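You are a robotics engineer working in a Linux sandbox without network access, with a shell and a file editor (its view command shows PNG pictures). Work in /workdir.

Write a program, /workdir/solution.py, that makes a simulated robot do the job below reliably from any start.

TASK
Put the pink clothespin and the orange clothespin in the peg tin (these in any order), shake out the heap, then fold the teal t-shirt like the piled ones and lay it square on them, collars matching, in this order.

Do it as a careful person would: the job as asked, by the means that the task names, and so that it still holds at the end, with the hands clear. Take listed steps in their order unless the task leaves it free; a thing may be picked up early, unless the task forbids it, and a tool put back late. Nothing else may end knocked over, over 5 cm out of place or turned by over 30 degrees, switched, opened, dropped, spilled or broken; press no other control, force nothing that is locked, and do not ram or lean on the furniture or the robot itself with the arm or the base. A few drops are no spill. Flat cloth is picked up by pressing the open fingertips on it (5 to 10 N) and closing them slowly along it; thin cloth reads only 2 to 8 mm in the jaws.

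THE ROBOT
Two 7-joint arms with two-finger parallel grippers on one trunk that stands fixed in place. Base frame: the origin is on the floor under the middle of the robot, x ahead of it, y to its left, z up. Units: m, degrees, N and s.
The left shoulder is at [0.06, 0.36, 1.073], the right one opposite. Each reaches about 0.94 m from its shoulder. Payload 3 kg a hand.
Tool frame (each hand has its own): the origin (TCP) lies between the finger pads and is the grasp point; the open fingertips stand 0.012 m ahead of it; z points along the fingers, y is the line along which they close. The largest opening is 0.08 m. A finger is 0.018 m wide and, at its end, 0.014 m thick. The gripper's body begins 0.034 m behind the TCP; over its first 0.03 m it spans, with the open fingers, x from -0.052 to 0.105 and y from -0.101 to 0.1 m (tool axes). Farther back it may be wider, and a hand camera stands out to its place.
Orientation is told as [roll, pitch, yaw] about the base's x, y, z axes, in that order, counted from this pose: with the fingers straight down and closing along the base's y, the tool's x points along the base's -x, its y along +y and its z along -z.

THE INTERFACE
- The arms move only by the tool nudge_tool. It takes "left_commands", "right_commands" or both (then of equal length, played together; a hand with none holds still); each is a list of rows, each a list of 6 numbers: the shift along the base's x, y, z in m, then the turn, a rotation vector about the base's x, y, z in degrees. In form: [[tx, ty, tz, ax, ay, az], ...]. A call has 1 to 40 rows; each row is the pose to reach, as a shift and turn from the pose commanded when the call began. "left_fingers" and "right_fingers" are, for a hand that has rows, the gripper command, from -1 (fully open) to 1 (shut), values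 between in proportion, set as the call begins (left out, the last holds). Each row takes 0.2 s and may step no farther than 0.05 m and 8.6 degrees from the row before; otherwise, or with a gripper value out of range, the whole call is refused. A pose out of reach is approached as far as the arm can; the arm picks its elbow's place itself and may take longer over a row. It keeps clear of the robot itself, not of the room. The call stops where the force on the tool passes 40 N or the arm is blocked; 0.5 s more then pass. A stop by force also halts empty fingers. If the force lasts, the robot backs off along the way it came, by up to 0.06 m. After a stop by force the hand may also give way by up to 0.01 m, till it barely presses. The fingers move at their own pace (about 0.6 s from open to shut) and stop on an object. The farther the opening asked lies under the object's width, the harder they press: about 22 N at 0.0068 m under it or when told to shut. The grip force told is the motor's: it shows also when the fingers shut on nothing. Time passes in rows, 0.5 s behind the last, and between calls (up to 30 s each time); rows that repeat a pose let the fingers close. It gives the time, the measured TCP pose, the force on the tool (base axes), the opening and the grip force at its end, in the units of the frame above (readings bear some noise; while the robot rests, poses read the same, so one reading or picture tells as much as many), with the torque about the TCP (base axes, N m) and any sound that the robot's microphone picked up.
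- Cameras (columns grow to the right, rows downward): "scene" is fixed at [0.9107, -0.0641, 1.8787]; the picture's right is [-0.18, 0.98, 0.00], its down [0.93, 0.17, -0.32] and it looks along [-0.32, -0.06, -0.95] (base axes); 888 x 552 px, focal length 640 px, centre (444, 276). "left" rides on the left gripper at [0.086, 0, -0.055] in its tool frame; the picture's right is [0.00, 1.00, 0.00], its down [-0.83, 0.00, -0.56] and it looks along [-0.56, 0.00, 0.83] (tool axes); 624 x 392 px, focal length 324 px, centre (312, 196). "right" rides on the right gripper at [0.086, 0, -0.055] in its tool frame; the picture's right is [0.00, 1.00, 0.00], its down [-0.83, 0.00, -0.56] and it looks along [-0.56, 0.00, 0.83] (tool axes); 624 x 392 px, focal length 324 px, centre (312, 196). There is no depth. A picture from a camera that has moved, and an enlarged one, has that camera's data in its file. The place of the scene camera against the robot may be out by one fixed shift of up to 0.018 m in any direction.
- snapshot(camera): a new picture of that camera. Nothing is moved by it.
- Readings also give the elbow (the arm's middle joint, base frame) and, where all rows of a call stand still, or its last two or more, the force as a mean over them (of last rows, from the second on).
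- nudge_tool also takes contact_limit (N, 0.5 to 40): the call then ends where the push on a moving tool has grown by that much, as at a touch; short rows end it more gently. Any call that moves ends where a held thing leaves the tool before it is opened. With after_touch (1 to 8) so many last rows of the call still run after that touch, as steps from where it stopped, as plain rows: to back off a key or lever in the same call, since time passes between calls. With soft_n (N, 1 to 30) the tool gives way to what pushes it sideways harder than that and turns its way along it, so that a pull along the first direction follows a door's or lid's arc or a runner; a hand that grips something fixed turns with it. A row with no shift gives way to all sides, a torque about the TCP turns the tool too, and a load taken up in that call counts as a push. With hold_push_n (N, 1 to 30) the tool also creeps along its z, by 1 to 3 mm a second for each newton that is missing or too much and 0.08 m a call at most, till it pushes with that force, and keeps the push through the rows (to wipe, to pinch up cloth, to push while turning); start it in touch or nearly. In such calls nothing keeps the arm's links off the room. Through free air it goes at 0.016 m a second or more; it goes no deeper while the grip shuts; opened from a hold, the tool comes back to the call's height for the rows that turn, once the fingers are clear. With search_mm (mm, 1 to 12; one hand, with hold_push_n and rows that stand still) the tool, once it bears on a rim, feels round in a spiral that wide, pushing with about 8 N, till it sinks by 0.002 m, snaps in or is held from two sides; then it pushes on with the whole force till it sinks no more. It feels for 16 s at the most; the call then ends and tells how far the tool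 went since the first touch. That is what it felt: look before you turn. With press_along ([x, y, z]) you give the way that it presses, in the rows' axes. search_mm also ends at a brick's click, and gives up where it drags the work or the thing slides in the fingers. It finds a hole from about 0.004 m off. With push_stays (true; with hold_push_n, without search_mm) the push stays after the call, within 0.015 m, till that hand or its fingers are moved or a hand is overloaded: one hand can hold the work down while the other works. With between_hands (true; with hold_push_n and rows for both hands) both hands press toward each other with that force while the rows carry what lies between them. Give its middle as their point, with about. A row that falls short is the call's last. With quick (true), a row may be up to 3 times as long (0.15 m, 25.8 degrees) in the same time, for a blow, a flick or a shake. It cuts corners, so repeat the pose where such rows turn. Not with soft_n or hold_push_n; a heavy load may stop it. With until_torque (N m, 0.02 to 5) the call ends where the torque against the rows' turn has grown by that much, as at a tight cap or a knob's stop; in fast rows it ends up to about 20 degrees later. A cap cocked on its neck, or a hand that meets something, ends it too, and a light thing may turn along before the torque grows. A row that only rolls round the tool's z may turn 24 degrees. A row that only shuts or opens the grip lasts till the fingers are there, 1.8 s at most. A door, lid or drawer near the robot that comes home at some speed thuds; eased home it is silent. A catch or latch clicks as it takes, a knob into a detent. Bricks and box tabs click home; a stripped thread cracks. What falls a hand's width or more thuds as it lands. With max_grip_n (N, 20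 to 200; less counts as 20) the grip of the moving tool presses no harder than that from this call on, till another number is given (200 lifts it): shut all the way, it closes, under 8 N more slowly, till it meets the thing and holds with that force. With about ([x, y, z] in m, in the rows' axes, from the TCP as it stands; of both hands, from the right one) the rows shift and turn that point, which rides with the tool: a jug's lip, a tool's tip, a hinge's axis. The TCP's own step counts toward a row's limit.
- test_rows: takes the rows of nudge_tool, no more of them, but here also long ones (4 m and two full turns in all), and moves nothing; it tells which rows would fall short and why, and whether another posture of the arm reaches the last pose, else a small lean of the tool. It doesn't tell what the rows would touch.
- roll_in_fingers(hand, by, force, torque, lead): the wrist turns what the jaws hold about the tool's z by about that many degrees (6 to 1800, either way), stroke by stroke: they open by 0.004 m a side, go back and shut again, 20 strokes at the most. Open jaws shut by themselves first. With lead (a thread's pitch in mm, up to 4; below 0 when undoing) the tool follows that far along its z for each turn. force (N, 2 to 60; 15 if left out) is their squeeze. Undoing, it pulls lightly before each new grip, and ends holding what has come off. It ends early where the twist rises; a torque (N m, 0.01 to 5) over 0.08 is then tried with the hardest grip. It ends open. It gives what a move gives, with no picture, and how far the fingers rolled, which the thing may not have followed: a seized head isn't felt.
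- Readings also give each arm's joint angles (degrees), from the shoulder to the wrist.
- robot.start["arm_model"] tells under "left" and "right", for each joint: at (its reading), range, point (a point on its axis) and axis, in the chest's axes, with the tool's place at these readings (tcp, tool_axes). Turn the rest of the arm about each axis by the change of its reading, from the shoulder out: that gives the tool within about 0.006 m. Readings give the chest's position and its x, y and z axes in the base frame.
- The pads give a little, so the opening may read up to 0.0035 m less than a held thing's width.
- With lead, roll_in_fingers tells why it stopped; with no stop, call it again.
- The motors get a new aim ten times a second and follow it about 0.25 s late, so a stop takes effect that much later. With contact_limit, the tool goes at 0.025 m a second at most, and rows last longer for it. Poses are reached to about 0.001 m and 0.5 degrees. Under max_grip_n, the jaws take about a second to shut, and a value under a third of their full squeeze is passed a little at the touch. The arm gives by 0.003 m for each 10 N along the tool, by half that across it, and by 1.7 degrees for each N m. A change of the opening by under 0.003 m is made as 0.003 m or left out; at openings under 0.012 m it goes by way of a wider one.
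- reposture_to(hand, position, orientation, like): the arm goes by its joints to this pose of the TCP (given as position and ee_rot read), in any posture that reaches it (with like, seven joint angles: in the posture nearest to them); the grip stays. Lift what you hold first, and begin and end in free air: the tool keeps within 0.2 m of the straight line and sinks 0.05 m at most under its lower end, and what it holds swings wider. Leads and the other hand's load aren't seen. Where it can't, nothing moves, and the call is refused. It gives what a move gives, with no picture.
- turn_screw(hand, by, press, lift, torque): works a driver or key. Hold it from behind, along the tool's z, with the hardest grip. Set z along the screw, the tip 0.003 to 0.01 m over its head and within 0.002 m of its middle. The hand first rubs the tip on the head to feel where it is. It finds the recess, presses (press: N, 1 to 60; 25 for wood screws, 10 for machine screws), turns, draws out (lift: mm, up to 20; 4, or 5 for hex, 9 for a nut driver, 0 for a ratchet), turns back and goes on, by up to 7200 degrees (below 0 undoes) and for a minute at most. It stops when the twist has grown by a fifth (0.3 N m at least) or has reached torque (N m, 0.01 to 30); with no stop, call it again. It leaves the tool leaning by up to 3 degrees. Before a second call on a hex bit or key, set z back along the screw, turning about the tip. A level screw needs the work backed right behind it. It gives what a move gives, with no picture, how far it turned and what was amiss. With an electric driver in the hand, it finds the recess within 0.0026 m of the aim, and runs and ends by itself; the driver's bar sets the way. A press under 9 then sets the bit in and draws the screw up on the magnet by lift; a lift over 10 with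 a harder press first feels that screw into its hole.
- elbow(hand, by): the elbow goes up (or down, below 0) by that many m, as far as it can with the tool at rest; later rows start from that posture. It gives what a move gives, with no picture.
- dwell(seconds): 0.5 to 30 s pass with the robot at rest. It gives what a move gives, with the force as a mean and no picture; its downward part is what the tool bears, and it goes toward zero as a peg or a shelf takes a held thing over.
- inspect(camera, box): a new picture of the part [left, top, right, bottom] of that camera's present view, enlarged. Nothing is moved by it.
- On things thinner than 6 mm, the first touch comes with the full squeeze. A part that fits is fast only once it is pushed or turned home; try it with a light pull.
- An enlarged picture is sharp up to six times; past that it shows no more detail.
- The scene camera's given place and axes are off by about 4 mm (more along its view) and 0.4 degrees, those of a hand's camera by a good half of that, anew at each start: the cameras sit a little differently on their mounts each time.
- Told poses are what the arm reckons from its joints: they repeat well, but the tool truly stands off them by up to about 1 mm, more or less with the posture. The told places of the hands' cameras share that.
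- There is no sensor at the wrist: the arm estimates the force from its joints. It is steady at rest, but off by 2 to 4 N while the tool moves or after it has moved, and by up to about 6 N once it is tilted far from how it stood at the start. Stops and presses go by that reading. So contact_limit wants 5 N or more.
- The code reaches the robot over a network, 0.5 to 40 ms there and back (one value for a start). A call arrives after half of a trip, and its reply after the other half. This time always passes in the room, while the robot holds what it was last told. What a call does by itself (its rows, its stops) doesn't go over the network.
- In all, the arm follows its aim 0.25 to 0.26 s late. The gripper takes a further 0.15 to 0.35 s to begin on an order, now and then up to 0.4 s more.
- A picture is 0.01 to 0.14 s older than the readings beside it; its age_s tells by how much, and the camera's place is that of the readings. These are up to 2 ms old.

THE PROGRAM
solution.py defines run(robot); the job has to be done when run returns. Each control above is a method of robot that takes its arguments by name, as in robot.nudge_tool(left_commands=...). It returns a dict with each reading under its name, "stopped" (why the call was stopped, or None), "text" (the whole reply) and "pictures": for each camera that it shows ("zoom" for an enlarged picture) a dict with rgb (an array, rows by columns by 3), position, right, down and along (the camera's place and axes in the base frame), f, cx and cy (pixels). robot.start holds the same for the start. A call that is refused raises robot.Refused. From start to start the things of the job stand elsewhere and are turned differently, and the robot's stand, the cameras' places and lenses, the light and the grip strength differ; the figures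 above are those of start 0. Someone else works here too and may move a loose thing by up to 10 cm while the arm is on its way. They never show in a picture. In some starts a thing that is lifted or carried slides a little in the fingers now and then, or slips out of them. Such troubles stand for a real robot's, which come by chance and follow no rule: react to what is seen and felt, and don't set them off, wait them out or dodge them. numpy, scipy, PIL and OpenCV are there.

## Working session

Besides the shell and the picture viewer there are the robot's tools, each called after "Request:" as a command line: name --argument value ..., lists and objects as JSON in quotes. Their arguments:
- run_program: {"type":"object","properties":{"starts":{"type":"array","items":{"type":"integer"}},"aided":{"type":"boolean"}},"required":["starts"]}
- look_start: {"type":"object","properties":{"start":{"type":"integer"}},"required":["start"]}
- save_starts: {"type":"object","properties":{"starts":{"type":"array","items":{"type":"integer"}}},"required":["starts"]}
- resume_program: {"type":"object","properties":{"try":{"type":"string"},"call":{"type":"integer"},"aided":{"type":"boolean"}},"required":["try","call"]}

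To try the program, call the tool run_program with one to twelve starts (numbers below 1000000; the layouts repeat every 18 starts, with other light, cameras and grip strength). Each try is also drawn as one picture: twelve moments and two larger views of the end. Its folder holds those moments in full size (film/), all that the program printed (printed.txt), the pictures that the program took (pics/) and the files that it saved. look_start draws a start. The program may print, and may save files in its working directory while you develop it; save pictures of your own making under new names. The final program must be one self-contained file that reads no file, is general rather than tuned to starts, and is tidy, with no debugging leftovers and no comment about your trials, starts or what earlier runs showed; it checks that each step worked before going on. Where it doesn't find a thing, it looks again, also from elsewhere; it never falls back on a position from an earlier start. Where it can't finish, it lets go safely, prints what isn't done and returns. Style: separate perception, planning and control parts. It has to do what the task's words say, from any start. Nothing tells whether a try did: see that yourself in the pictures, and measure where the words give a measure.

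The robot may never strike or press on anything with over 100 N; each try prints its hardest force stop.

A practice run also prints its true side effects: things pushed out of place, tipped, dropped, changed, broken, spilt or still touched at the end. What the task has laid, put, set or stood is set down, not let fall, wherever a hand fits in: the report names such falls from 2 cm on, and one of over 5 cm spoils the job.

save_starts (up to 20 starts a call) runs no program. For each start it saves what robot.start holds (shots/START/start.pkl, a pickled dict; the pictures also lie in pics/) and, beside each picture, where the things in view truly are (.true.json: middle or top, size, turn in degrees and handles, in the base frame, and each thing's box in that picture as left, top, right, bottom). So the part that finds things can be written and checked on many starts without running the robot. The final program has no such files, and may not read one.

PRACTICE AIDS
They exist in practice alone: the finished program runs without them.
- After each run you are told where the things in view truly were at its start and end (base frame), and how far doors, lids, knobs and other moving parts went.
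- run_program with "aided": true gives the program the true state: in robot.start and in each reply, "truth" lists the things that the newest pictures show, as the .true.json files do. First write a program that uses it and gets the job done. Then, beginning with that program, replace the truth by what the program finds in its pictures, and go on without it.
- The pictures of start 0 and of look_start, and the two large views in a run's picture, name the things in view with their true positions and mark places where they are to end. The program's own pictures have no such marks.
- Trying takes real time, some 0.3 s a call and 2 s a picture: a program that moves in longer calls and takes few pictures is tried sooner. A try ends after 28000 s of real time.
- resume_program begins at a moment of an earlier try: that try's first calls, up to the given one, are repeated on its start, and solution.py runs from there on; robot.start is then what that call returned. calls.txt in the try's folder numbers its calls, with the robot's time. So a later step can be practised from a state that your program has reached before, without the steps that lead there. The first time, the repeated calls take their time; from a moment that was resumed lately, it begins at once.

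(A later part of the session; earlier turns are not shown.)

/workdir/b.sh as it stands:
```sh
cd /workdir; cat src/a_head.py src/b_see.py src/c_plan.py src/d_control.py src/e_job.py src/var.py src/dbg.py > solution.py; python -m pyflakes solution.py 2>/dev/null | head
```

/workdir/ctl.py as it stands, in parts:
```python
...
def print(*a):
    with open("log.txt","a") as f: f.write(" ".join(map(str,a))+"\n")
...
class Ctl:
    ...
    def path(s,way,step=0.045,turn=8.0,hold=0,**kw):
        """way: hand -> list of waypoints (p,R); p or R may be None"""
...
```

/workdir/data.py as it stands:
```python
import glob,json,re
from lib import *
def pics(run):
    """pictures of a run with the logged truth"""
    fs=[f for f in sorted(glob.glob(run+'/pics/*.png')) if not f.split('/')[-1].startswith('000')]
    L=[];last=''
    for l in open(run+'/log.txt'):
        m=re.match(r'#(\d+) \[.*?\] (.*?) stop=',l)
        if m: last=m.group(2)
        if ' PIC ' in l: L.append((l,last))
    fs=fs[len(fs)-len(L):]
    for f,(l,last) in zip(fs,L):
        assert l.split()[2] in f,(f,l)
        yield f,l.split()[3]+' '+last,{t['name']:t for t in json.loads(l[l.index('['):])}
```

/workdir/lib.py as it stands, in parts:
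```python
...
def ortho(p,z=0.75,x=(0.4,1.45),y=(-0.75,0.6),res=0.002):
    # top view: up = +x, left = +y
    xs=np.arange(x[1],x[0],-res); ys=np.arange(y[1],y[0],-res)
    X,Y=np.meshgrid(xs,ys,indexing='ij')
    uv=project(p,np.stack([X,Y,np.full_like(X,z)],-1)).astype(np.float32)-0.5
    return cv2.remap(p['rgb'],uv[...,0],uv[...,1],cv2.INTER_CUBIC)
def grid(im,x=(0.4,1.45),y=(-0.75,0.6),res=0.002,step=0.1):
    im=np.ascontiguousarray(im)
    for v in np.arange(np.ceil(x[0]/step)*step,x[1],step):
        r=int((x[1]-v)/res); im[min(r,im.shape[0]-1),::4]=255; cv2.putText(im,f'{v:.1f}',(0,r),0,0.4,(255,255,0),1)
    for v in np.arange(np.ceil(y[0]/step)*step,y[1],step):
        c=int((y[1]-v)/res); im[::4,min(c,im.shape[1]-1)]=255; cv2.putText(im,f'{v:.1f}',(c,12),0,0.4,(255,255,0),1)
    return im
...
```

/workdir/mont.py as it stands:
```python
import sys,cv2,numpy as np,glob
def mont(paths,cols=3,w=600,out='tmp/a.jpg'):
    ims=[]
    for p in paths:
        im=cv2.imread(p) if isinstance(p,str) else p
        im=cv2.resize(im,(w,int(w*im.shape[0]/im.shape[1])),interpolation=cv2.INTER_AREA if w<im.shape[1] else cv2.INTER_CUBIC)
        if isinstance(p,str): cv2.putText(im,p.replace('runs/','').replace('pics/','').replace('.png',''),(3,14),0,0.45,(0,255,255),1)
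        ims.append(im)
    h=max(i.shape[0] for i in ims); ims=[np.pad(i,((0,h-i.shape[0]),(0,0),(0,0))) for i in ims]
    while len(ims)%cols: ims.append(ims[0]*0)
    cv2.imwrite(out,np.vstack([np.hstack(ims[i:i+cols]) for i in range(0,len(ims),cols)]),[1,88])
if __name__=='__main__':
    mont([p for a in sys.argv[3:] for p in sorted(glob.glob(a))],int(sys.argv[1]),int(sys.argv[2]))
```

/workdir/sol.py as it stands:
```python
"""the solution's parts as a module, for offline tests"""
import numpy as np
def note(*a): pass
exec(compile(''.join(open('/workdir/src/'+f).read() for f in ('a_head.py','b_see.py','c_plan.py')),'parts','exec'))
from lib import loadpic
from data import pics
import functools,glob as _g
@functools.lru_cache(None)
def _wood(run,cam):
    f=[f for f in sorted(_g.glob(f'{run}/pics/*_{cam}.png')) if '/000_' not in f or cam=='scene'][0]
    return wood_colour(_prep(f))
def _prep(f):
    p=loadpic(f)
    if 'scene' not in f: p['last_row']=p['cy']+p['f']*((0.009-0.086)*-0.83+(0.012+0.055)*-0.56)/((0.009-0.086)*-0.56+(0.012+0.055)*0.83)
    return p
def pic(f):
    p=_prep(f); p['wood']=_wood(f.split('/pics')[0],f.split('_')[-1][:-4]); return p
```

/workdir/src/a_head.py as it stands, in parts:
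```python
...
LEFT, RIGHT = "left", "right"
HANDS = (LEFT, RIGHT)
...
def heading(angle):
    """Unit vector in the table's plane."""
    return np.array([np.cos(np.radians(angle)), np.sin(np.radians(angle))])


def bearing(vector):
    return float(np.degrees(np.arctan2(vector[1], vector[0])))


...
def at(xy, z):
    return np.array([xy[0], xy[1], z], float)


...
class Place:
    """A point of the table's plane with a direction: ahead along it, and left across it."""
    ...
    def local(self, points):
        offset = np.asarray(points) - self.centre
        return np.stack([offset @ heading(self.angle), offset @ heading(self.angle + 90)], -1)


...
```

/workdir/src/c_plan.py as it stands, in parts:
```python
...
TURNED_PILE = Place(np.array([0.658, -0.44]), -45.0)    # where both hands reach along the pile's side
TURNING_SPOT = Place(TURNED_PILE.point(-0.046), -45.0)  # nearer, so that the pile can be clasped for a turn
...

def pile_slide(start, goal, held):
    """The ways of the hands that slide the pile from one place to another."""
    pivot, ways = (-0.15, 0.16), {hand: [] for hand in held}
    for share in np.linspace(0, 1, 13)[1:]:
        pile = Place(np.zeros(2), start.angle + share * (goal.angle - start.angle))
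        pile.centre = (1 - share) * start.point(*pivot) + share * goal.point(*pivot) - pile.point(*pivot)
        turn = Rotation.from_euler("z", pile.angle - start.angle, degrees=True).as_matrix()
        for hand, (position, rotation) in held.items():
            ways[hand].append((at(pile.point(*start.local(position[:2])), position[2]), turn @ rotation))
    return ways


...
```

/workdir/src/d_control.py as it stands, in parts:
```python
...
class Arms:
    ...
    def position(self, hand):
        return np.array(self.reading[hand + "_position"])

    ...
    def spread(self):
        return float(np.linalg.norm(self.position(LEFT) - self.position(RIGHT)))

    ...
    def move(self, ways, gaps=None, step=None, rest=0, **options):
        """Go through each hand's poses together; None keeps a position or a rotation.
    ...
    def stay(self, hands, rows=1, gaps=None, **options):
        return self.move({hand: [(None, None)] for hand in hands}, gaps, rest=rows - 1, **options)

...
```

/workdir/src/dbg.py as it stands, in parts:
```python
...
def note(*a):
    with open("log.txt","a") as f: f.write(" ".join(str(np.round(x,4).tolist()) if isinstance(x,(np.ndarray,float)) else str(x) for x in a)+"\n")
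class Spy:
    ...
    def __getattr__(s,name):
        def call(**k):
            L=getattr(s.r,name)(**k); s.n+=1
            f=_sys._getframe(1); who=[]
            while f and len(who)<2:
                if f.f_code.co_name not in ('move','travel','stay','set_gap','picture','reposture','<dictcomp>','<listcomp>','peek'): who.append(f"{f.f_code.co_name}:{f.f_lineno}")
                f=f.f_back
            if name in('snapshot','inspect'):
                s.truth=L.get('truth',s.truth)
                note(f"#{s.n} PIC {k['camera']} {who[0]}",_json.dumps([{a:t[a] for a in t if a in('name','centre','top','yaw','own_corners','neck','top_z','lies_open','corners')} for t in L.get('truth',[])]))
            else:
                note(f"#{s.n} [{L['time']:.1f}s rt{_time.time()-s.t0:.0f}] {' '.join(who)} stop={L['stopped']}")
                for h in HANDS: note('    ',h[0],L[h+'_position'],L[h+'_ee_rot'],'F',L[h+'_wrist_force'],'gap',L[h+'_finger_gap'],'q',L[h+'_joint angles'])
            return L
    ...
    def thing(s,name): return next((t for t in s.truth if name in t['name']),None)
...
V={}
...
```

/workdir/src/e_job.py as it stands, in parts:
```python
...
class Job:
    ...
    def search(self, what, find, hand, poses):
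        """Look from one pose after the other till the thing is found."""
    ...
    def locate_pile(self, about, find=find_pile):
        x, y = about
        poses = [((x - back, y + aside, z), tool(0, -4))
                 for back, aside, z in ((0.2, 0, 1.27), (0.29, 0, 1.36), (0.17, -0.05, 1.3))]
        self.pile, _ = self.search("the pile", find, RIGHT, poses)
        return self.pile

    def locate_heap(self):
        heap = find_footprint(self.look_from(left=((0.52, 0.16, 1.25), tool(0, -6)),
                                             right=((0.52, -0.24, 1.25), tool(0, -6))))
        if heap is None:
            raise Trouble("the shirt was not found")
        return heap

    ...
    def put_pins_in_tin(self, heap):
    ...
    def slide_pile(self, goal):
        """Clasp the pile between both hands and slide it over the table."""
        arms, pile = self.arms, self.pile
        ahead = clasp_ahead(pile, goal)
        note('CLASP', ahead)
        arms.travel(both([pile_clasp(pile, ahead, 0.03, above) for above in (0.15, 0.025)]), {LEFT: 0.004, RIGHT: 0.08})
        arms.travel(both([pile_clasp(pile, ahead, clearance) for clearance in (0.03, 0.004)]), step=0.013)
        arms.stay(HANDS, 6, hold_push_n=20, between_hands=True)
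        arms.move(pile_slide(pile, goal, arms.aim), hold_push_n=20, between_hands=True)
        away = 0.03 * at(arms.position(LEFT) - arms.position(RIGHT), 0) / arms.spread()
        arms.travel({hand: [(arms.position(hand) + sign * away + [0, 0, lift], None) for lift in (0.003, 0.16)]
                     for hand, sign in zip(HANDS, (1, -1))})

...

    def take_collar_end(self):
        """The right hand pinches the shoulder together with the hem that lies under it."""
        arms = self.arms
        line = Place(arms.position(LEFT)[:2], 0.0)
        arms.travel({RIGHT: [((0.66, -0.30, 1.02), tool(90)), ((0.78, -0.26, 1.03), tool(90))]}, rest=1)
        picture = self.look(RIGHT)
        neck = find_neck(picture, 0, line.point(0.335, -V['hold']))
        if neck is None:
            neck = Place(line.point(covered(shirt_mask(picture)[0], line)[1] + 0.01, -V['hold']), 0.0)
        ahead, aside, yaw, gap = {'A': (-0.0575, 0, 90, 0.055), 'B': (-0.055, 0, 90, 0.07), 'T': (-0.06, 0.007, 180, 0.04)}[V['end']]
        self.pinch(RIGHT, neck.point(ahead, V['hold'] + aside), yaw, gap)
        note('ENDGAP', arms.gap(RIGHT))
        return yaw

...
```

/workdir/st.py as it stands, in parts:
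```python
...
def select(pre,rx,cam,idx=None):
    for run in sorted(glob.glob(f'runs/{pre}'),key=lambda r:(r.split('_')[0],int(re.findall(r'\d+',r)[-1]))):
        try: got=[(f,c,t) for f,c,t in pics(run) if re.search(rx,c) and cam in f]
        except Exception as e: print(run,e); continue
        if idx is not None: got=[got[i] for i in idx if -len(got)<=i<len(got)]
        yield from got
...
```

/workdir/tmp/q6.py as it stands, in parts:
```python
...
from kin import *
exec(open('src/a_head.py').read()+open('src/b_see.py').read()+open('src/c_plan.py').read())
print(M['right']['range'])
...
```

View /workdir/tmp/a.jpg

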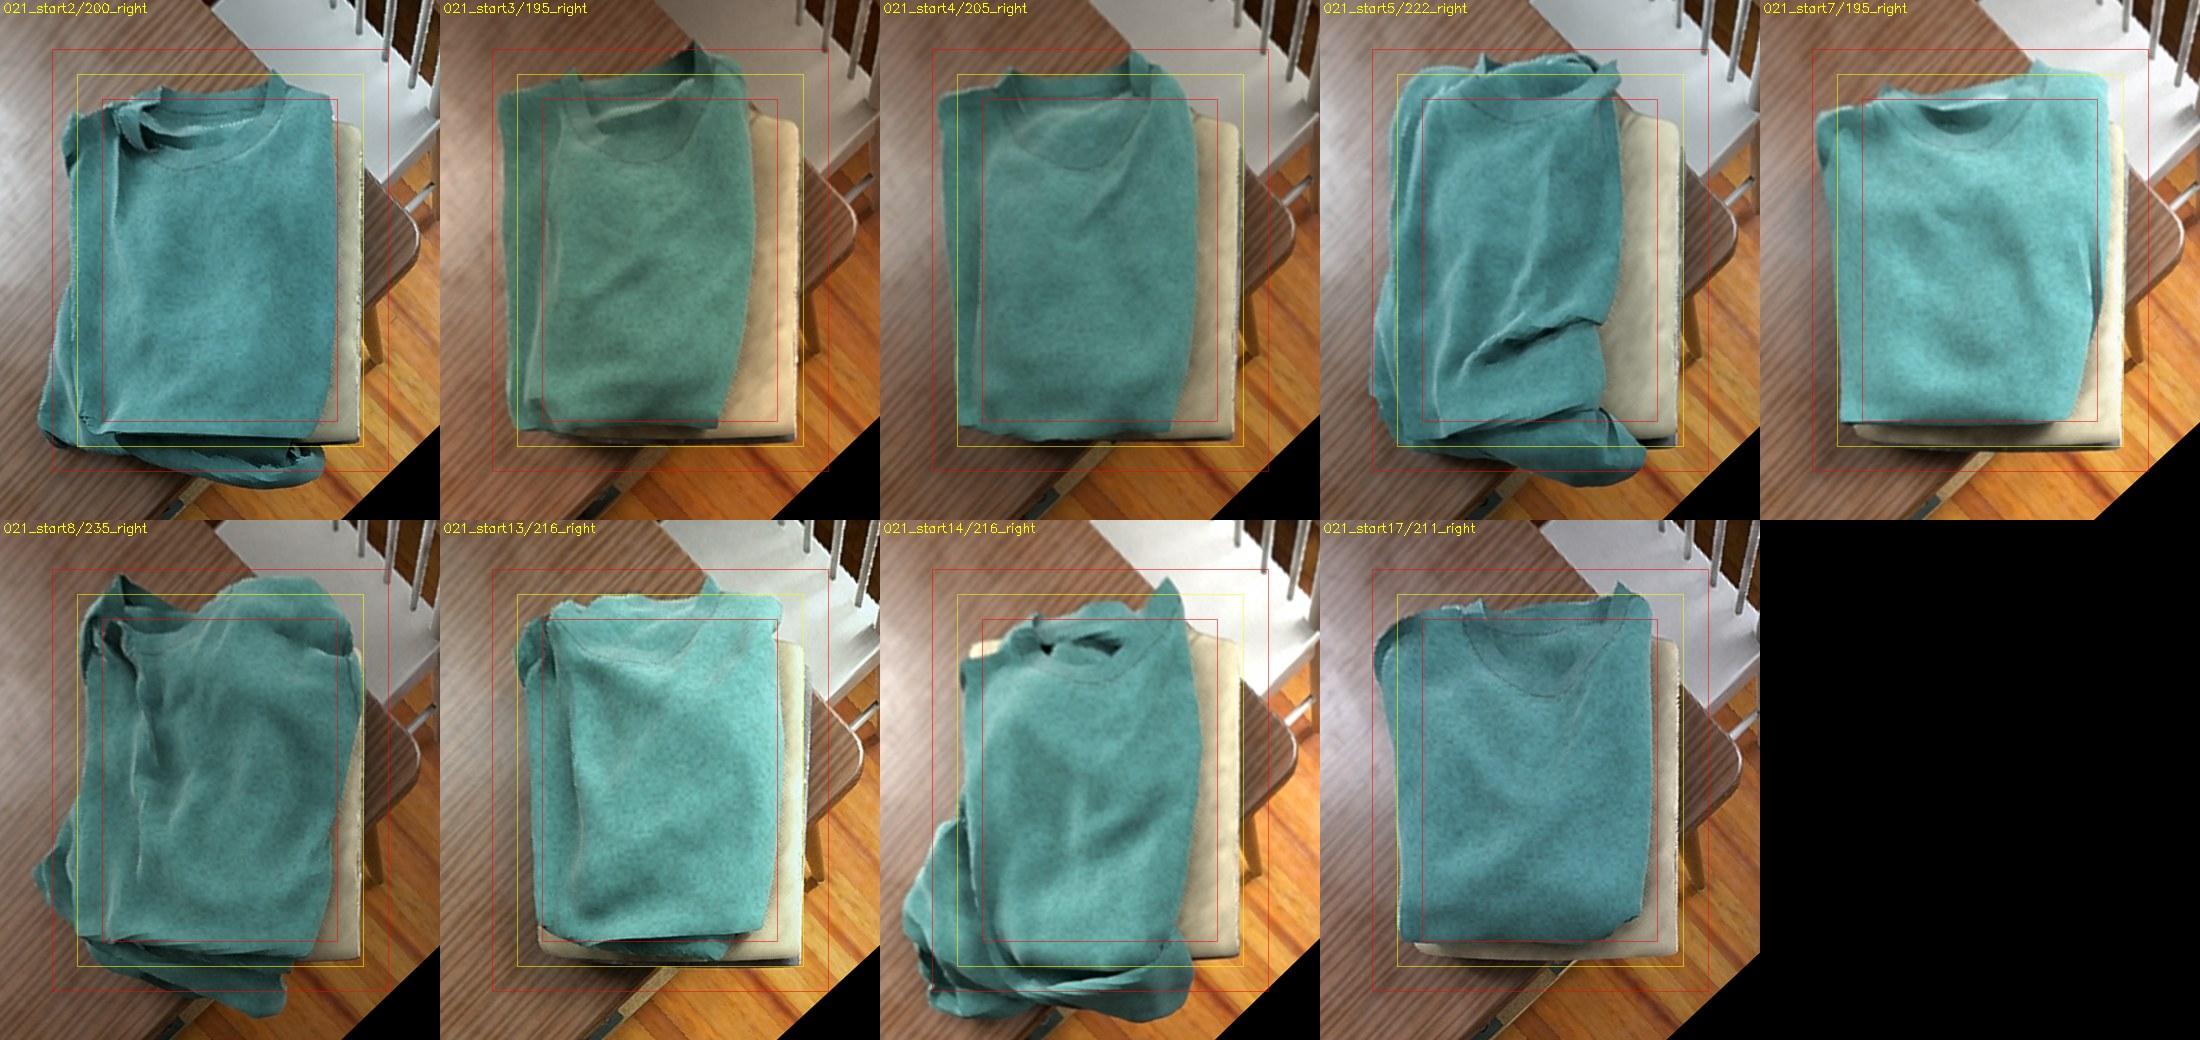

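```bash
cd /workdir && cat > nt.py <<'E'
"""notes and force stops only"""
import sys,re
keys=sys.argv[1]
for d in sys.argv[2:]:
    L=open(d+'/log.txt').read().split('\n'); out=[]
    for i,l in enumerate(L):
        if re.match(keys,l): out.append(l)
        elif l.startswith('#') and ('limit at 40' in l or 'left the tool' in l or 'blocked' in l): out.append('!'+l.split()[0]+' '+l.split()[3]+(' 40N' if 'limit' in l else ' lost' if 'left the' in l else ' blocked')+re.search(r'\((\w)',l[l.index('stop='):]).group(1))
    print(d[5:],'; '.join(out))
E
python nt.py 'WIDTH|ENDGAP|NECKFIT|FOLDEDGE|SPAN|STRETCH|PILE' runs/021_start{7,8,9,13,14,17}; grep -A2 -h 'limit at 40' runs/021_start{0,1,2}/log.txt | cut -c1-330
```

```text
021_start7 PILE [0.6203, -0.4083] -45.0; PILE [0.6558, -0.4338] -42.7094; STRETCH 0.7834; STRETCH 0.6042; WIDTH 0.4468; NECKFIT [0.7309, 0.1226] 96.3017 0.001; SPAN 0.3375; STRETCH 0.3769; FOLDEDGE [0.5746, 0.0612] -0.014 -0.089; NECKFIT [0.8229, -0.1421] 3.9796 0.001; ENDGAP 0.0067; SPAN 0.2731; STRETCH 0.284; !#168 slide_pile:793 40Nr; PILE [0.6783, -0.4354] -28.1786; !#177 slide_pile:793 40Nr; PILE [0.7013, -0.4342] -16.6144; PILE [0.7545, -0.3945] 8.7778
021_start8 !#101 slide_pile:793 40Nr; PILE [0.6906, -0.422] -22.3801; PILE [0.6288, -0.4138] -45.0; PILE [0.6598, -0.4388] -45.0; STRETCH 0.721; STRETCH 0.5786; WIDTH 0.4184; NECKFIT [0.7605, 0.1366] 73.4316 0.0019; SPAN 0.35; STRETCH 0.3891; FOLDEDGE [0.5753, 0.0575] 0.0 -0.085; NECKFIT [0.8303, -0.1033] 11.8521 0.0043; ENDGAP 0.0046; SPAN 0.2892; STRETCH 0.2969; !#205 slide_pile:793 40Nr; PILE [0.6762, -0.4188] -42.5104; !#214 slide_pile:793 40Nr; PILE [0.7016, -0.4077] -42.3805; PILE [0.7388, -0.4029] -34.0772
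021_start9 PILE [0.6243, -0.4091] -47.2906; PILE [0.6608, -0.4358] -45.0; !#99 pinch:817 40Nr; STRETCH 0.7414; STRETCH 0.5813; WIDTH 0.442; NECKFIT [0.7646, 0.1485] 84.0373 0.0006; SPAN 0.3405; STRETCH 0.379; FOLDEDGE [0.5746, 0.0514] -0.004 -0.085; NECKFIT [0.8161, -0.1329] 2.4379 0.0007; ENDGAP 0.0028; !#151 lay_on_pile:976 lostr
021_start13 !#90 slide_pile:793 40Nr; PILE [0.733, -0.4207] -5.4638; PILE [0.6315, -0.4199] -43.8065; PILE [0.6579, -0.4372] -41.9872; STRETCH 0.7354; STRETCH 0.5953; WIDTH 0.4444; NECKFIT [0.7392, 0.1301] 90.3252 0.001; SPAN 0.3399; STRETCH 0.3798; FOLDEDGE [0.5743, 0.0515] -0.008 -0.091; NECKFIT [0.8201, -0.1706] -1.9402 0.0021; ENDGAP 0.0038; SPAN 0.2843; STRETCH 0.2993; !#189 slide_pile:793 40Nr; PILE [0.6704, -0.4448] -40.9144; !#198 slide_pile:793 40Nr; PILE [0.7099, -0.4374] -26.3582; !#205 slide_pile:793 40Nr; PILE [0.75, -0.407] 0.0
021_start14 !#86 slide_pile:793 40Nr; PILE [0.7595, -0.411] 0.0; PILE [0.6263, -0.4143] -45.0; PILE [0.6582, -0.4387] -42.5998; STRETCH 0.7522; STRETCH 0.5764; WIDTH 0.4148; NECKFIT [0.7479, 0.1303] 88.756 0.0014; SPAN 0.3391; STRETCH 0.3783; FOLDEDGE [0.5753, 0.0698] -0.018 -0.079; NECKFIT [0.8154, -0.1003] 2.3763 0.0014; ENDGAP 0.0022; SPAN 0.2701; STRETCH 0.2853; !#188 slide_pile:793 40Nr; PILE [0.6567, -0.4022] -40.3999; !#197 slide_pile:793 40Nr; PILE [0.6746, -0.3973] -38.3675; !#206 slide_pile:793 40Nr; PILE [0.6877, -0.3929] -37.6942
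021_start17 PILE [0.6245, -0.4106] -45.3274; PILE [0.6697, -0.4403] -42.6627; STRETCH 0.7473; STRETCH 0.5598; WIDTH 0.4132; NECKFIT [0.7769, 0.1288] 90.3609 0.0013; SPAN 0.3384; STRETCH 0.3783; FOLDEDGE [0.5752, 0.0651] -0.02 -0.085; NECKFIT [0.8161, -0.1563] -5.2294 0.0055; ENDGAP 0.004; SPAN 0.2831; STRETCH 0.3022; !#184 slide_pile:793 40Nr; PILE [0.6884, -0.4432] -34.095; !#193 slide_pile:793 40Nr; PILE [0.6962, -0.4399] -28.664; PILE [0.771, -0.3903] 4.7636
#85 [102.3s rt217] slide_pile:793 bring_pile:800 stop=stopped in row 5 (right hand): the force on the tool passed its limit at 40 N (the readings are from after the stop); the commanded pose is now the measured one
     l [0.6432, -0.2514, 0.7733] [11.0, -12.4, -99.2] F [0.8, 2.6, 1.1] gap 0.0042 q [37.4, 79.5, 20.2, 40.2, -20.5, 46.4, -47.2]
     r [0.6068, -0.5453, 0.778] [-0.4, -17.5, 81.9] F [-0.2, -1.1, 0.6] gap 0.08 q [0.4, 38.0, -22.6, 113.6, 47.5, 44.4, -138.7]
--
#122 [170.4s rt1279] pinch:817 take_tail:859 stop=stopped in row 1 (right hand): the force on the tool passed its limit at 40 N (the readings are from after the stop); the commanded pose is now the measured one
     l [0.6387, 0.1699, 1.3948] [-8.7, -70.1, -9.0] F [3.1, 0.0, 0.1] gap 0.0042 q [8.3, -16.2, 10.2, 120.5, 12.4, 5.2, -6.6]
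     r [0.6302, -0.0266, 0.7627] [0.0, 0.1, 90.0] F [0.3, -0.4, -0.1] gap 0.0259 q [11.9, 48.1, 19.9, 98.2, -24.4, 38.1, -44.9]
--
#84 [112.9s rt261] slide_pile:793 bring_pile:800 stop=stopped in row 8 (right hand): the force on the tool passed its limit at 40 N (the readings are from after the stop); the commanded pose is now the measured one
     l [0.6464, -0.2482, 0.7732] [11.3, -12.9, -111.1] F [2.6, 1.6, 0.7] gap 0.0027 q [36.6, 80.8, 21.2, 38.0, -16.3, 47.9, -62.9]
     r [0.5526, -0.5232, 0.7815] [-0.4, -17.6, 70.3] F [-2.3, -1.7, 2.1] gap 0.0798 q [7.6, 31.4, -27.1, 127.1, 57.7, 37.9, -136.8]
--
#116 [175.3s rt1161] pinch:817 take_tail:859 stop=stopped in row 1 (right hand): the force on the tool passed its limit at 40 N (the readings are from after the stop); the commanded pose is now the measured one
     l [0.6385, 0.1694, 1.3959] [-9.0, -70.3, -8.8] F [1.3, 0.2, -1.2] gap 0.0042 q [14.2, -16.0, 4.2, 120.6, 5.7, 4.8, -1.4]
     r [0.6195, -0.0088, 0.7631] [0.0, -0.3, 89.9] F [-2.2, -2.5, 1.0] gap 0.0243 q [16.1, 47.3, 17.0, 98.7, -20.6, 36.9, -45.4]
--
#74 [94.3s rt218] slide_pile:793 bring_pile:800 stop=stopped in row 9 (right hand): the force on the tool passed its limit at 40 N (the readings are from after the stop); the commanded pose is now the measured one
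     l [0.6486, -0.2431, 0.7747] [11.4, -12.5, -115.7] F [1.4, 0.2, -0.3] gap 0.0053 q [34.0, 81.1, 26.5, 38.5, -21.4, 49.0, -66.9]
     r [0.5299, -0.5099, 0.7802] [-1.1, -18.2, 65.0] F [-1.9, -1.2, 0.2] gap 0.0802 q [-19.9, 25.0, 1.7, 134.8, 47.0, 23.9, -127.2]
--
#173 [286.5s rt3640] slide_pile:793 bring_pile:800 stop=stopped in row 3 (right hand): the force on the tool passed its limit at 40 N (the readings are from after the stop); the commanded pose is now the measured one
     l [0.6435, -0.2231, 0.7738] [10.9, -11.9, -130.6] F [-0.2, 2.5, -0.9] gap 0.0042 q [37.2, 73.9, 12.2, 47.9, 0.2, 47.7, -90.1]
     r [0.4939, -0.4897, 0.7746] [-0.7, -16.9, 50.5] F [-3.8, -2.6, 2.9] gap 0.0802 q [-5.1, 22.8, -8.4, 141.2, 67.6, 19.4, -128.0]
--
#182 [298.8s rt3726] slide_pile:793 bring_pile:800 stop=stopped in row 3 (right hand): the force on the tool passed its limit at 40 N (the readings are from after the stop); the commanded pose is now the measured one
     l [0.6594, -0.2104, 0.7743] [11.4, -12.6, -129.9] F [1.7, 1.1, 0.5] gap 0.0042 q [34.9, 74.7, 14.0, 46.8, -0.8, 47.9, -90.8]
     r [0.4993, -0.4712, 0.7753] [-0.4, -17.7, 50.5] F [-3.1, -2.9, 1.3] gap 0.0798 q [-0.1, 22.9, -11.1, 141.0, 70.9, 20.6, -128.4]
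```

```bash
cd /workdir && cat > t_sl.py <<'E'
import re,sys,glob,json,numpy as np
for d in sorted(glob.glob('runs/'+sys.argv[1]),key=lambda r:int(re.findall(r'\d+',r)[-1])):
    L=open(d+'/log.txt').read().split('\n'); prev=None
    def P(l): 
        a=re.findall(r'\[.*?\]',l); return [np.array(json.loads(x)) for x in a]
    for i,l in enumerate(L):
        if l.startswith('#') and 'slide_pile' in l.split()[3 if len(l.split())>3 else 0]:
            n=int(l.split()[3].split(':')[1]); a,b=P(L[i+1]),P(L[i+2])
            if n==int(sys.argv[2]):
                row=re.search(r'row (\d+)',l); p=b[0]; y=np.radians(b[1][2]-90); f=0.047*np.array([np.cos(y),np.sin(y)])
                if row or '-a' in sys.argv: print(d[9:],l.split()[0],'row',row and row.group(1),'| before zL %.4f zR %.4f FL %.0f FR %.0f span %.3f'%(prev[0][0][2],prev[1][0][2],np.linalg.norm(prev[0][2]),np.linalg.norm(prev[1][2]),np.linalg.norm(prev[0][0]-prev[1][0])),'| yaw %.0f zR %.4f near x %.3f far x %.3f span %.3f'%(b[1][2]-90,p[2],(p[:2]-f)[0],(p[:2]+f)[0],np.linalg.norm(a[0]-b[0])),'q6 %.0f'%b[3][5])
            prev=(a,b)
E
python t_sl.py '021_*' 793; grep -A2 'slide_pile:79[123]' runs/021_start3/log.txt | tail -n 20 | cut -c1-150 | grep -v '^--' | head -12
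```

```text
start0 #85 row 5 | before zL 0.7731 zR 0.7743 FL 20 FR 18 span 0.298 | yaw -8 zR 0.7780 near x 0.560 far x 0.653 span 0.296 q6 44
start1 #84 row 8 | before zL 0.7736 zR 0.7751 FL 23 FR 19 span 0.300 | yaw -20 zR 0.7815 near x 0.508 far x 0.597 span 0.291 q6 38
start2 #74 row 9 | before zL 0.7739 zR 0.7751 FL 24 FR 20 span 0.300 | yaw -25 zR 0.7802 near x 0.487 far x 0.572 span 0.292 q6 24
start2 #173 row 3 | before zL 0.7732 zR 0.7737 FL 21 FR 20 span 0.306 | yaw -40 zR 0.7746 near x 0.458 far x 0.530 span 0.306 q6 19
start2 #182 row 3 | before zL 0.7737 zR 0.7735 FL 17 FR 23 span 0.307 | yaw -40 zR 0.7753 near x 0.463 far x 0.536 span 0.306 q6 21
start3 #168 row 2 | before zL 0.7742 zR 0.7728 FL 18 FR 21 span 0.304 | yaw -44 zR 0.7735 near x 0.452 far x 0.520 span 0.304 q6 15
start4 #179 row 4 | before zL 0.7740 zR 0.7733 FL 18 FR 23 span 0.306 | yaw -38 zR 0.7746 near x 0.466 far x 0.539 span 0.305 q6 19
start4 #188 row 8 | before zL 0.7736 zR 0.7731 FL 19 FR 20 span 0.307 | yaw -16 zR 0.7770 near x 0.555 far x 0.645 span 0.303 q6 35
start5 #193 row 9 | before zL 0.7695 zR 0.7735 FL 19 FR 20 span 0.309 | yaw -15 zR 0.7752 near x 0.548 far x 0.639 span 0.308 q6 36
start7 #168 row 4 | before zL 0.7743 zR 0.7727 FL 17 FR 22 span 0.303 | yaw -35 zR 0.7749 near x 0.468 far x 0.545 span 0.302 q6 25
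start7 #177 row 4 | before zL 0.7744 zR 0.7725 FL 19 FR 22 span 0.301 | yaw -23 zR 0.7730 near x 0.496 far x 0.582 span 0.302 q6 30
start8 #101 row 9 | before zL 0.7733 zR 0.7746 FL 21 FR 20 span 0.300 | yaw -24 zR 0.7804 near x 0.491 far x 0.577 span 0.292 q6 33
start8 #205 row 3 | before zL 0.7707 zR 0.7726 FL 19 FR 21 span 0.308 | yaw -42 zR 0.7748 near x 0.454 far x 0.524 span 0.306 q6 21
start8 #214 row 2 | before zL 0.7728 zR 0.7712 FL 18 FR 21 span 0.305 | yaw -42 zR 0.7737 near x 0.465 far x 0.535 span 0.304 q6 21
start13 #90 row 5 | before zL 0.7737 zR 0.7758 FL 25 FR 18 span 0.299 | yaw -8 zR 0.7763 near x 0.566 far x 0.659 span 0.298 q6 45
start13 #189 row 2 | before zL 0.7744 zR 0.7729 FL 20 FR 21 span 0.305 | yaw -42 zR 0.7740 near x 0.452 far x 0.522 span 0.305 q6 18
start13 #198 row 5 | before zL 0.7738 zR 0.7718 FL 18 FR 20 span 0.303 | yaw -28 zR 0.7739 near x 0.498 far x 0.581 span 0.303 q6 29
start13 #205 row 12 | before zL 0.7737 zR 0.7730 FL 22 FR 22 span 0.303 | yaw -2 zR 0.7758 near x 0.601 far x 0.695 span 0.301 q6 45
start14 #86 row 3 | before zL 0.7734 zR 0.7750 FL 25 FR 18 span 0.299 | yaw -1 zR 0.7762 near x 0.606 far x 0.700 span 0.298 q6 51
start14 #188 row 3 | before zL 0.7721 zR 0.7729 FL 20 FR 19 span 0.305 | yaw -40 zR 0.7738 near x 0.452 far x 0.524 span 0.306 q6 22
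start14 #197 row 3 | before zL 0.7733 zR 0.7725 FL 18 FR 20 span 0.305 | yaw -38 zR 0.7741 near x 0.457 far x 0.531 span 0.306 q6 22
start14 #206 row 2 | before zL 0.7726 zR 0.7724 FL 21 FR 22 span 0.305 | yaw -37 zR 0.7732 near x 0.467 far x 0.542 span 0.306 q6 22
start17 #184 row 3 | before zL 0.7740 zR 0.7733 FL 20 FR 20 span 0.302 | yaw -38 zR 0.7738 near x 0.466 far x 0.540 span 0.302 q6 23
start17 #193 row 2 | before zL 0.7738 zR 0.7719 FL 18 FR 22 span 0.303 | yaw -33 zR 0.7727 near x 0.484 far x 0.563 span 0.303 q6 25
#175 [292.6s rt3671] slide_pile:791 bring_pile:800 stop=None
     l [0.6967, -0.1881, 0.8473] [11.1, -12.8, -135.0] F [-2.1, -0.5, 0.1] gap 0.003 q [32.8, 79.0, 18.4, 27.5, -4.2, 65.0, -97.3]
     r [0.4813, -0.496, 0.834] [0.1, -17.9, 45.8] F [0.8, -0.7, -1.0] gap 0.0798 q [-8.4, 10.7, -8.2, 147.9, 54.2, 21.6, -113.1]
#176 [293.9s rt3673] slide_pile:792 bring_pile:800 stop=None
     l [0.6858, -0.2015, 0.8467] [11.1, -12.8, -135.0] F [-1.0, 2.0, 1.0] gap 0.003 q [34.2, 79.3, 18.3, 27.1, -4.2, 64.8, -96.1]
     r [0.4937, -0.4778, 0.8343] [0.1, -17.9, 45.8] F [-1.5, -1.5, -0.7] gap 0.0798 q [-6.8, 11.3, -6.9, 147.1, 54.3, 20.8, -110.4]
#177 [296.8s rt3711] slide_pile:793 bring_pile:800 stop=None
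     l [0.5909, -0.2962, 0.8443] [11.0, -13.0, -88.0] F [-0.3, 1.2, -0.1] gap 0.003 q [50.1, 66.2, 2.1, 52.0, -4.2, 45.0, -33.6]
     r [0.6783, -0.5119, 0.8369] [0.0, -17.8, 92.8] F [-0.2, -0.3, -3.9] gap 0.0798 q [-11.7, 36.7, -6.3, 101.0, 26.5, 51.9, -128.0]
#184 [306.0s rt3736] slide_pile:791 bring_pile:800 stop=None
     l [0.6977, -0.189, 0.8473] [11.5, -13.2, -134.2] F [1.2, 2.2, 0.2] gap 0.003 q [33.5, 80.1, 17.1, 25.5, -2.5, 65.3, -96.9]
     r [0.4834, -0.4953, 0.8341] [0.1, -17.9, 46.0] F [-1.7, 1.5, -1.2] gap 0.0798 q [21.4, 13.9, -37.2, 146.4, 62.7, 27.1, -118.3]
```

```bash
cd /workdir && cat > t_end.py <<'E'
from sol import *
from st import select
from lib import ortho,grid
from mont import mont
import sys,re,json,cv2
ims=[]
for f,c,t in select(sys.argv[1],'take_collar_end','right',[0]):
    T=[v for k,v in t.items() if 'teal' in k][0]; X=(0.45,0.92); Y=(-0.37,0.15); r=0.0013
    im=grid(ortho(pic(f),0.757,X,Y,r),X,Y,r)[:,:,::-1].copy()
    px=lambda p:(int((Y[1]-p[1])/r),int((X[1]-p[0])/r))
    K=T['own_corners']; cv2.line(im,px(K[0]),px(K[1]),(0,0,255),1)
    L=open(f.split('/pics')[0]+'/log.txt').read().split('\n'); i=[k for k,l in enumerate(L) if l.startswith('ENDGAP')]
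    if i:
        i=i[0]; p=[json.loads(re.search(r'\[.*?\]',L[i-k]).group(0)) for k in (2,1)]
        for q in p: cv2.circle(im,px(q),6,(255,0,255),2)
        cv2.putText(im,f[9:16]+' '+L[i][6:],(30,im.shape[0]-8),0,0.5,(0,255,255),1)
    ims.append(im)
mont(ims,5,ims[0].shape[1])
E
python t_end.py '021_*' && cp tmp/a.jpg tmp/a1.jpg && python st.py '021_*' 'look_from.*take_fold_end' left 0.757 0.52,1.0,-0.42,0.16 0.0015 5 0
```

```text
(no output)
```

View /workdir/tmp/a1.jpg

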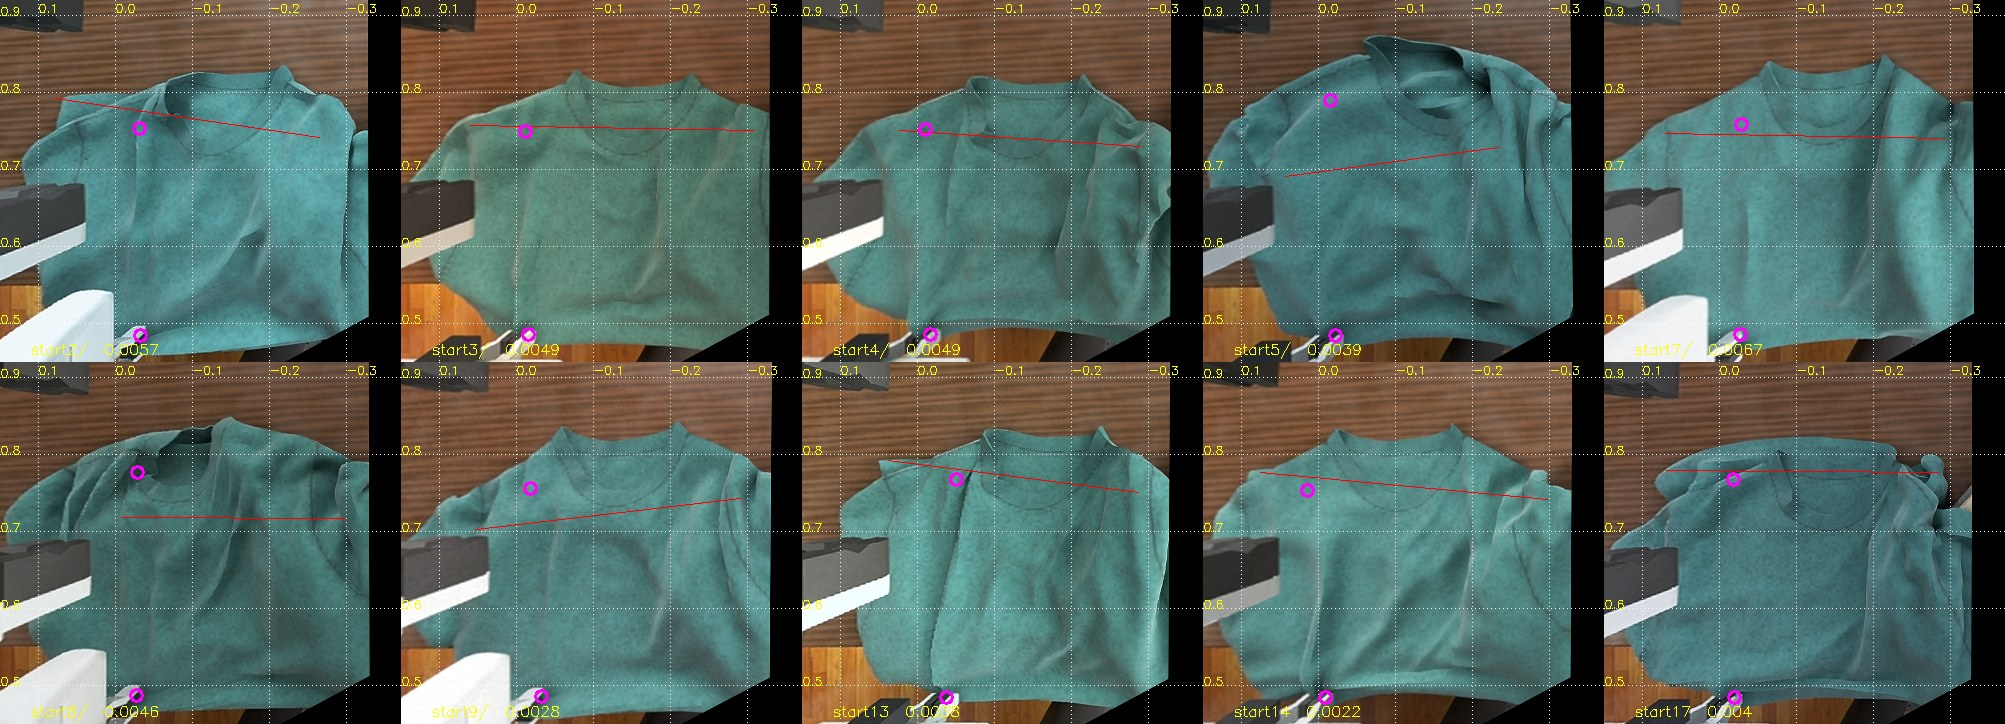

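View /workdir/tmp/a.jpg

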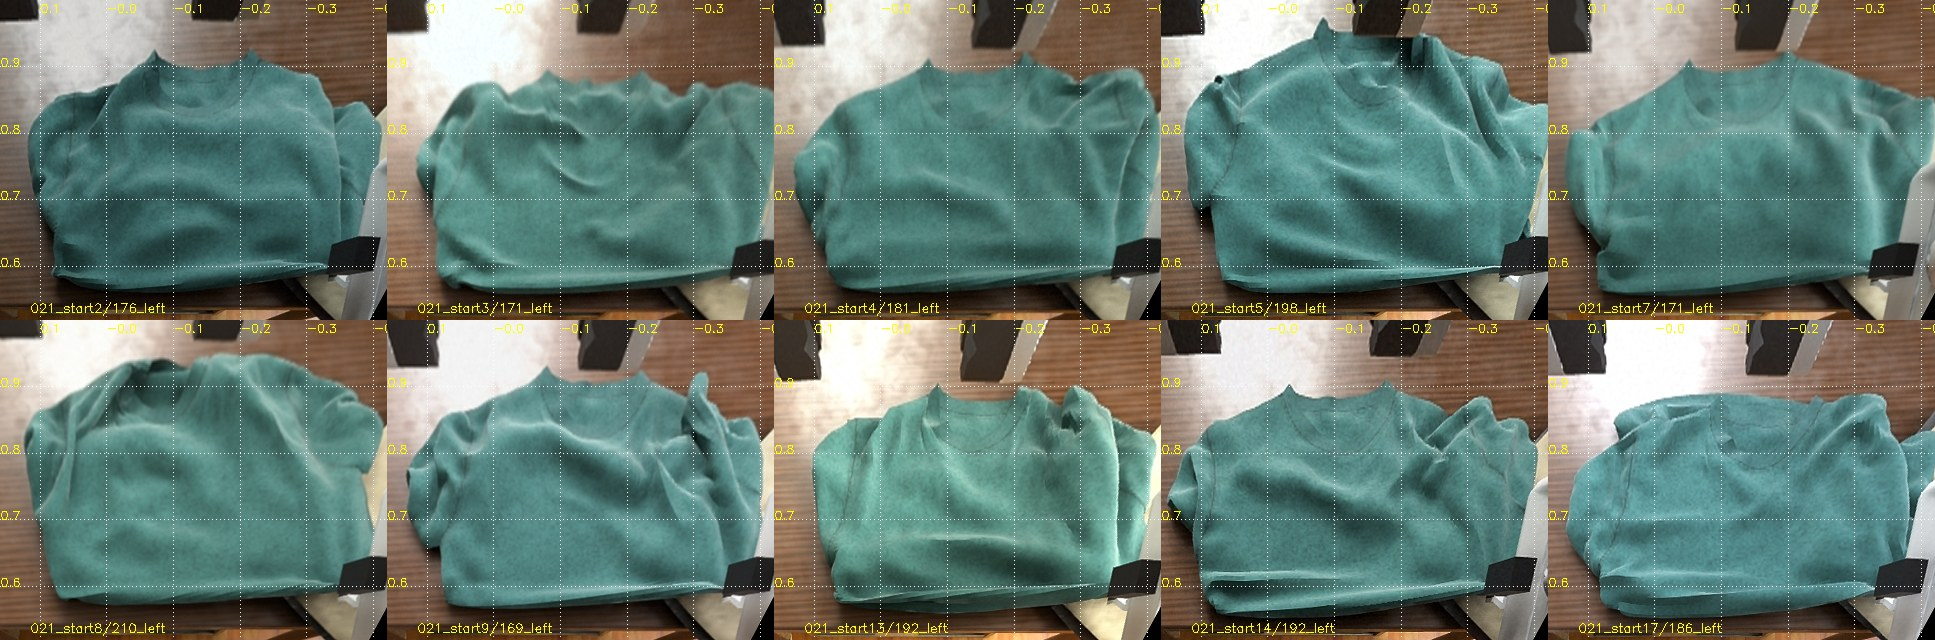

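```bash
cd /workdir && cat > t_tab.py <<'E'
from sol import *
from st import select
import sys,re,json,glob
def teal(t): return [v for k,v in t.items() if 'teal' in k][0]
for run in sorted(glob.glob('runs/'+sys.argv[1]),key=lambda r:int(re.findall(r'\d+',r)[-1])):
    P=list(pics(run)); L=open(run+'/log.txt').read().split('\n')
    def T(rx,i=0):
        g=[t for f,c,t in P if re.search(rx,c) and any('teal' in k for k in t)]; return teal(g[i]) if g else None
    a=T('look_from.*take_waist'); b=T('look_from.*take_fold_end'); c=T('take_collar_end')
    if not (a and b and c): continue
    i=[k for k,l in enumerate(L) if re.match(r'#.* lay_doubled',l)][0]; j=max(k for k in range(i) if L[k].startswith('#') and 'PIC' not in L[k])
    l,r=[np.array(json.loads(re.search(r'\[.*?\]',L[j+k]).group(0)))[:2] for k in (1,2)]
    ln=Place(l,bearing(r-l)); K=np.array(a['own_corners'])[:,:2]; H=K[:2][np.argsort(K[:2,0])]; S=K[2:][np.argsort(K[2:,0])]
    def after(t):
        K=np.array(t['own_corners']); H=K[:2][np.argsort(-K[:2,1])]; S=K[2:][np.argsort(-K[2:,1])]; return H,S,np.array(t['neck'])
    H2,S2,n2=after(b); H3,S3,n3=after(c)
    f=lambda *x:' '.join('%4.0f'%(1000*v) for v in x)
    print('%-8s'%run[9:],'flat neck',f(ln.local(a['neck'][:2])[1]),'sh',f(*ln.local(S)[:,1]),'hem',f(*-ln.local(H)[:,1]),'| laid neck',f(n2[0]-0.575),'sh',f(*S2[:,0]-0.575),'hem',f(*H2[:,0]-0.575),'| drawn neck',f(n3[0]-0.485),'sh',f(*S3[:,0]-0.485),'hem',f(*H3[:,0]-0.485),'y',f(*H3[:,1]))
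E
python t_tab.py '021_*'; python t_tab.py 'none'; for r in runs/00[3-9]_start0 runs/01[0-9]_start0; do n=$(ls -d ${r%_start0}_* | wc -l); python - $r $n <<'E'
import sys,re,os
f=sys.argv[1]+'/log.txt'
if os.path.exists(f):
    v=[(float(a),float(b)) for a,b in re.findall(r'\[(\S+)s rt(\d+)\]',open(f).read())]
    if v:
        w=[x for x in v if x[0]>v[-1][0]-25]; print(sys.argv[1][5:8],'n',sys.argv[2],'last25s rate %.1f'%((w[-1][1]-w[0][1])/(w[-1][0]-w[0][0])),end='; ')
E
done
```

```text
start2   flat neck  336 sh  210  200 hem  324  302 | laid neck  323 sh  193  224 hem  274  224 | drawn neck  339 sh  221  262 hem  307  256 y   78 -265
start3   flat neck  328 sh  200  186 hem  309  267 | laid neck  305 sh  154  213 hem  205  243 | drawn neck  322 sh  155  236 hem  272  265 y   60 -309
start4   flat neck  340 sh  210  196 hem  318  292 | laid neck  323 sh  156  207 hem  240  245 | drawn neck  326 sh  190  264 hem  266  245 y   23 -290
start5   flat neck  344 sh  236  216 hem  286  289 | laid neck  373 sh  216  229 hem  198  205 | drawn neck  377 sh  221  279 hem  205  243 y   43 -234
start7   flat neck  338 sh  210  182 hem  291  308 | laid neck  327 sh  171  210 hem  206  238 | drawn neck  340 sh  210  274 hem  261  255 y   70 -293
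start8   flat neck  342 sh  224  271 hem  307  228 | laid neck  346 sh  221  247 hem  208  201 | drawn neck  352 sh  242  300 hem  233  232 y   -8 -298
start9   flat neck  347 sh  217  228 hem  299  291 | laid neck  336 sh  182  240 hem  218  227 | drawn neck  336 sh  172  281 hem  217  257 y   52 -291
start13  flat neck  335 sh  205  182 hem  310  286 | laid neck  314 sh  186  222 hem  275  233 | drawn neck  339 sh  217  272 hem  307  265 y   37 -288
start14  flat neck  338 sh  217  189 hem  310  286 | laid neck  312 sh  147  212 hem  271  201 | drawn neck  334 sh  168  269 hem  291  256 y   75 -298
start17  flat neck  313 sh  190  158 hem  316  252 | laid neck  288 sh  154  202 hem  282  271 | drawn neck  303 sh  169  233 hem  294  292 y   69 -285
006 n 8 last25s rate 15.1; 017 n 12 last25s rate 1.8; 018 n 12 last25s rate 1.6; 019 n 12 last25s rate 13.6; 
```

```bash
cd /workdir && cp -r src old/src021 && python - <<'E'
s=open('src/c_plan.py').read()
s=s.replace("def pile_slide(start, goal, held):","def pile_slide(start, goal, held, count):").replace("np.linspace(0, 1, 13)[1:]","np.linspace(0, 1, count + 1)[1:]")
open('src/c_plan.py','w').write(s)
s=open('src/e_job.py').read()
s=s.replace('''        arms.stay(HANDS, 6, hold_push_n=20, between_hands=True)
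        arms.move(pile_slide(pile, goal, arms.aim), hold_push_n=20, between_hands=True)
        away = 0.03 * at(arms.position(LEFT) - arms.position(RIGHT), 0) / arms.spread()
''','''        force, count, inward = V['slide']
        count = max(int(count * abs(goal.angle - pile.angle) / 48), count // 3)
        arms.stay(HANDS, 6, hold_push_n=force, between_hands=True)
        if inward is None:
            arms.move(pile_slide(pile, goal, arms.aim, count), hold_push_n=force, between_hands=True)
        else:
            held = {hand: (arms.aim[hand][0] + at(sign * inward * heading(pile.angle - 90), 0), arms.aim[hand][1]) for hand, sign in zip(HANDS, (1, -1))}
            arms.move(pile_slide(pile, goal, held, count))
        note('SLID', V['slide'], arms.reading['stopped'] and arms.reading['stopped'][:32], arms.reading['left_wrist_force'], arms.reading['right_wrist_force'])
        away = 0.03 * at(arms.position(LEFT) - arms.position(RIGHT), 0) / arms.spread()
''')
open('src/e_job.py','w').write(s)
open('src/x2.py','w').write('''
SLIDES=[(12,12,None),(15,12,None),(12,22,None),(9,16,None),(12,16,0.0),(12,16,0.002)]
def run(robot):
    note('CLOCK',_time.strftime('%H:%M:%S'))
    job = Job(robot)
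    heap = job.locate_heap()
    job.locate_pile((0.76, -0.38))
    job.put_pins_in_tin(heap)
    home = job.locate_pile(job.pile.centre)
    for c in range(3):
        V['slide']=SLIDES[(V['k']+2*c+c//2)%6]
        for goal in (TURNING_SPOT,TURNED_PILE,home):
            job.slide_pile(goal); p=job.locate_pile(goal.centre)
            b,g=robot.thing('beige'),robot.thing('grey')
            note('PILE',goal.local(p.centre),p.angle-goal.angle,b and g and (np.round(np.subtract(b['centre'],g['centre'])[:2],3).tolist(),b['yaw']-g['yaw']))
    note('CLOCK',_time.strftime('%H:%M:%S'))
def variant(n): return dict(k=[0,1,2,3,4,5,7,8,9,13,14,17].index(n))
''')
E
cat src/a_head.py src/b_see.py src/c_plan.py src/d_control.py src/e_job.py src/x2.py src/dbg.py > solution.py; python -c "
import ast;ast.parse(open('/workdir/solution.py').read())"; python - <<'E'
import json
for t in json.load(open('/workdir/shots/0/pics/000_scene.true.json')) if __import__('os').path.exists('/workdir/shots/0/pics/000_scene.true.json') else []:
    print(t) if isinstance(t,dict) and 'fold' in t.get('name','') else None
E
ls shots/0 shots/0/pics | head -20
```

```text
shots/0:
pics
start.pkl

shots/0/pics:
000_left.json
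000_left.png
000_left.true.json
000_right.json
000_right.png
000_right.true.json
000_scene.json
000_scene.png
000_scene.true.json
```

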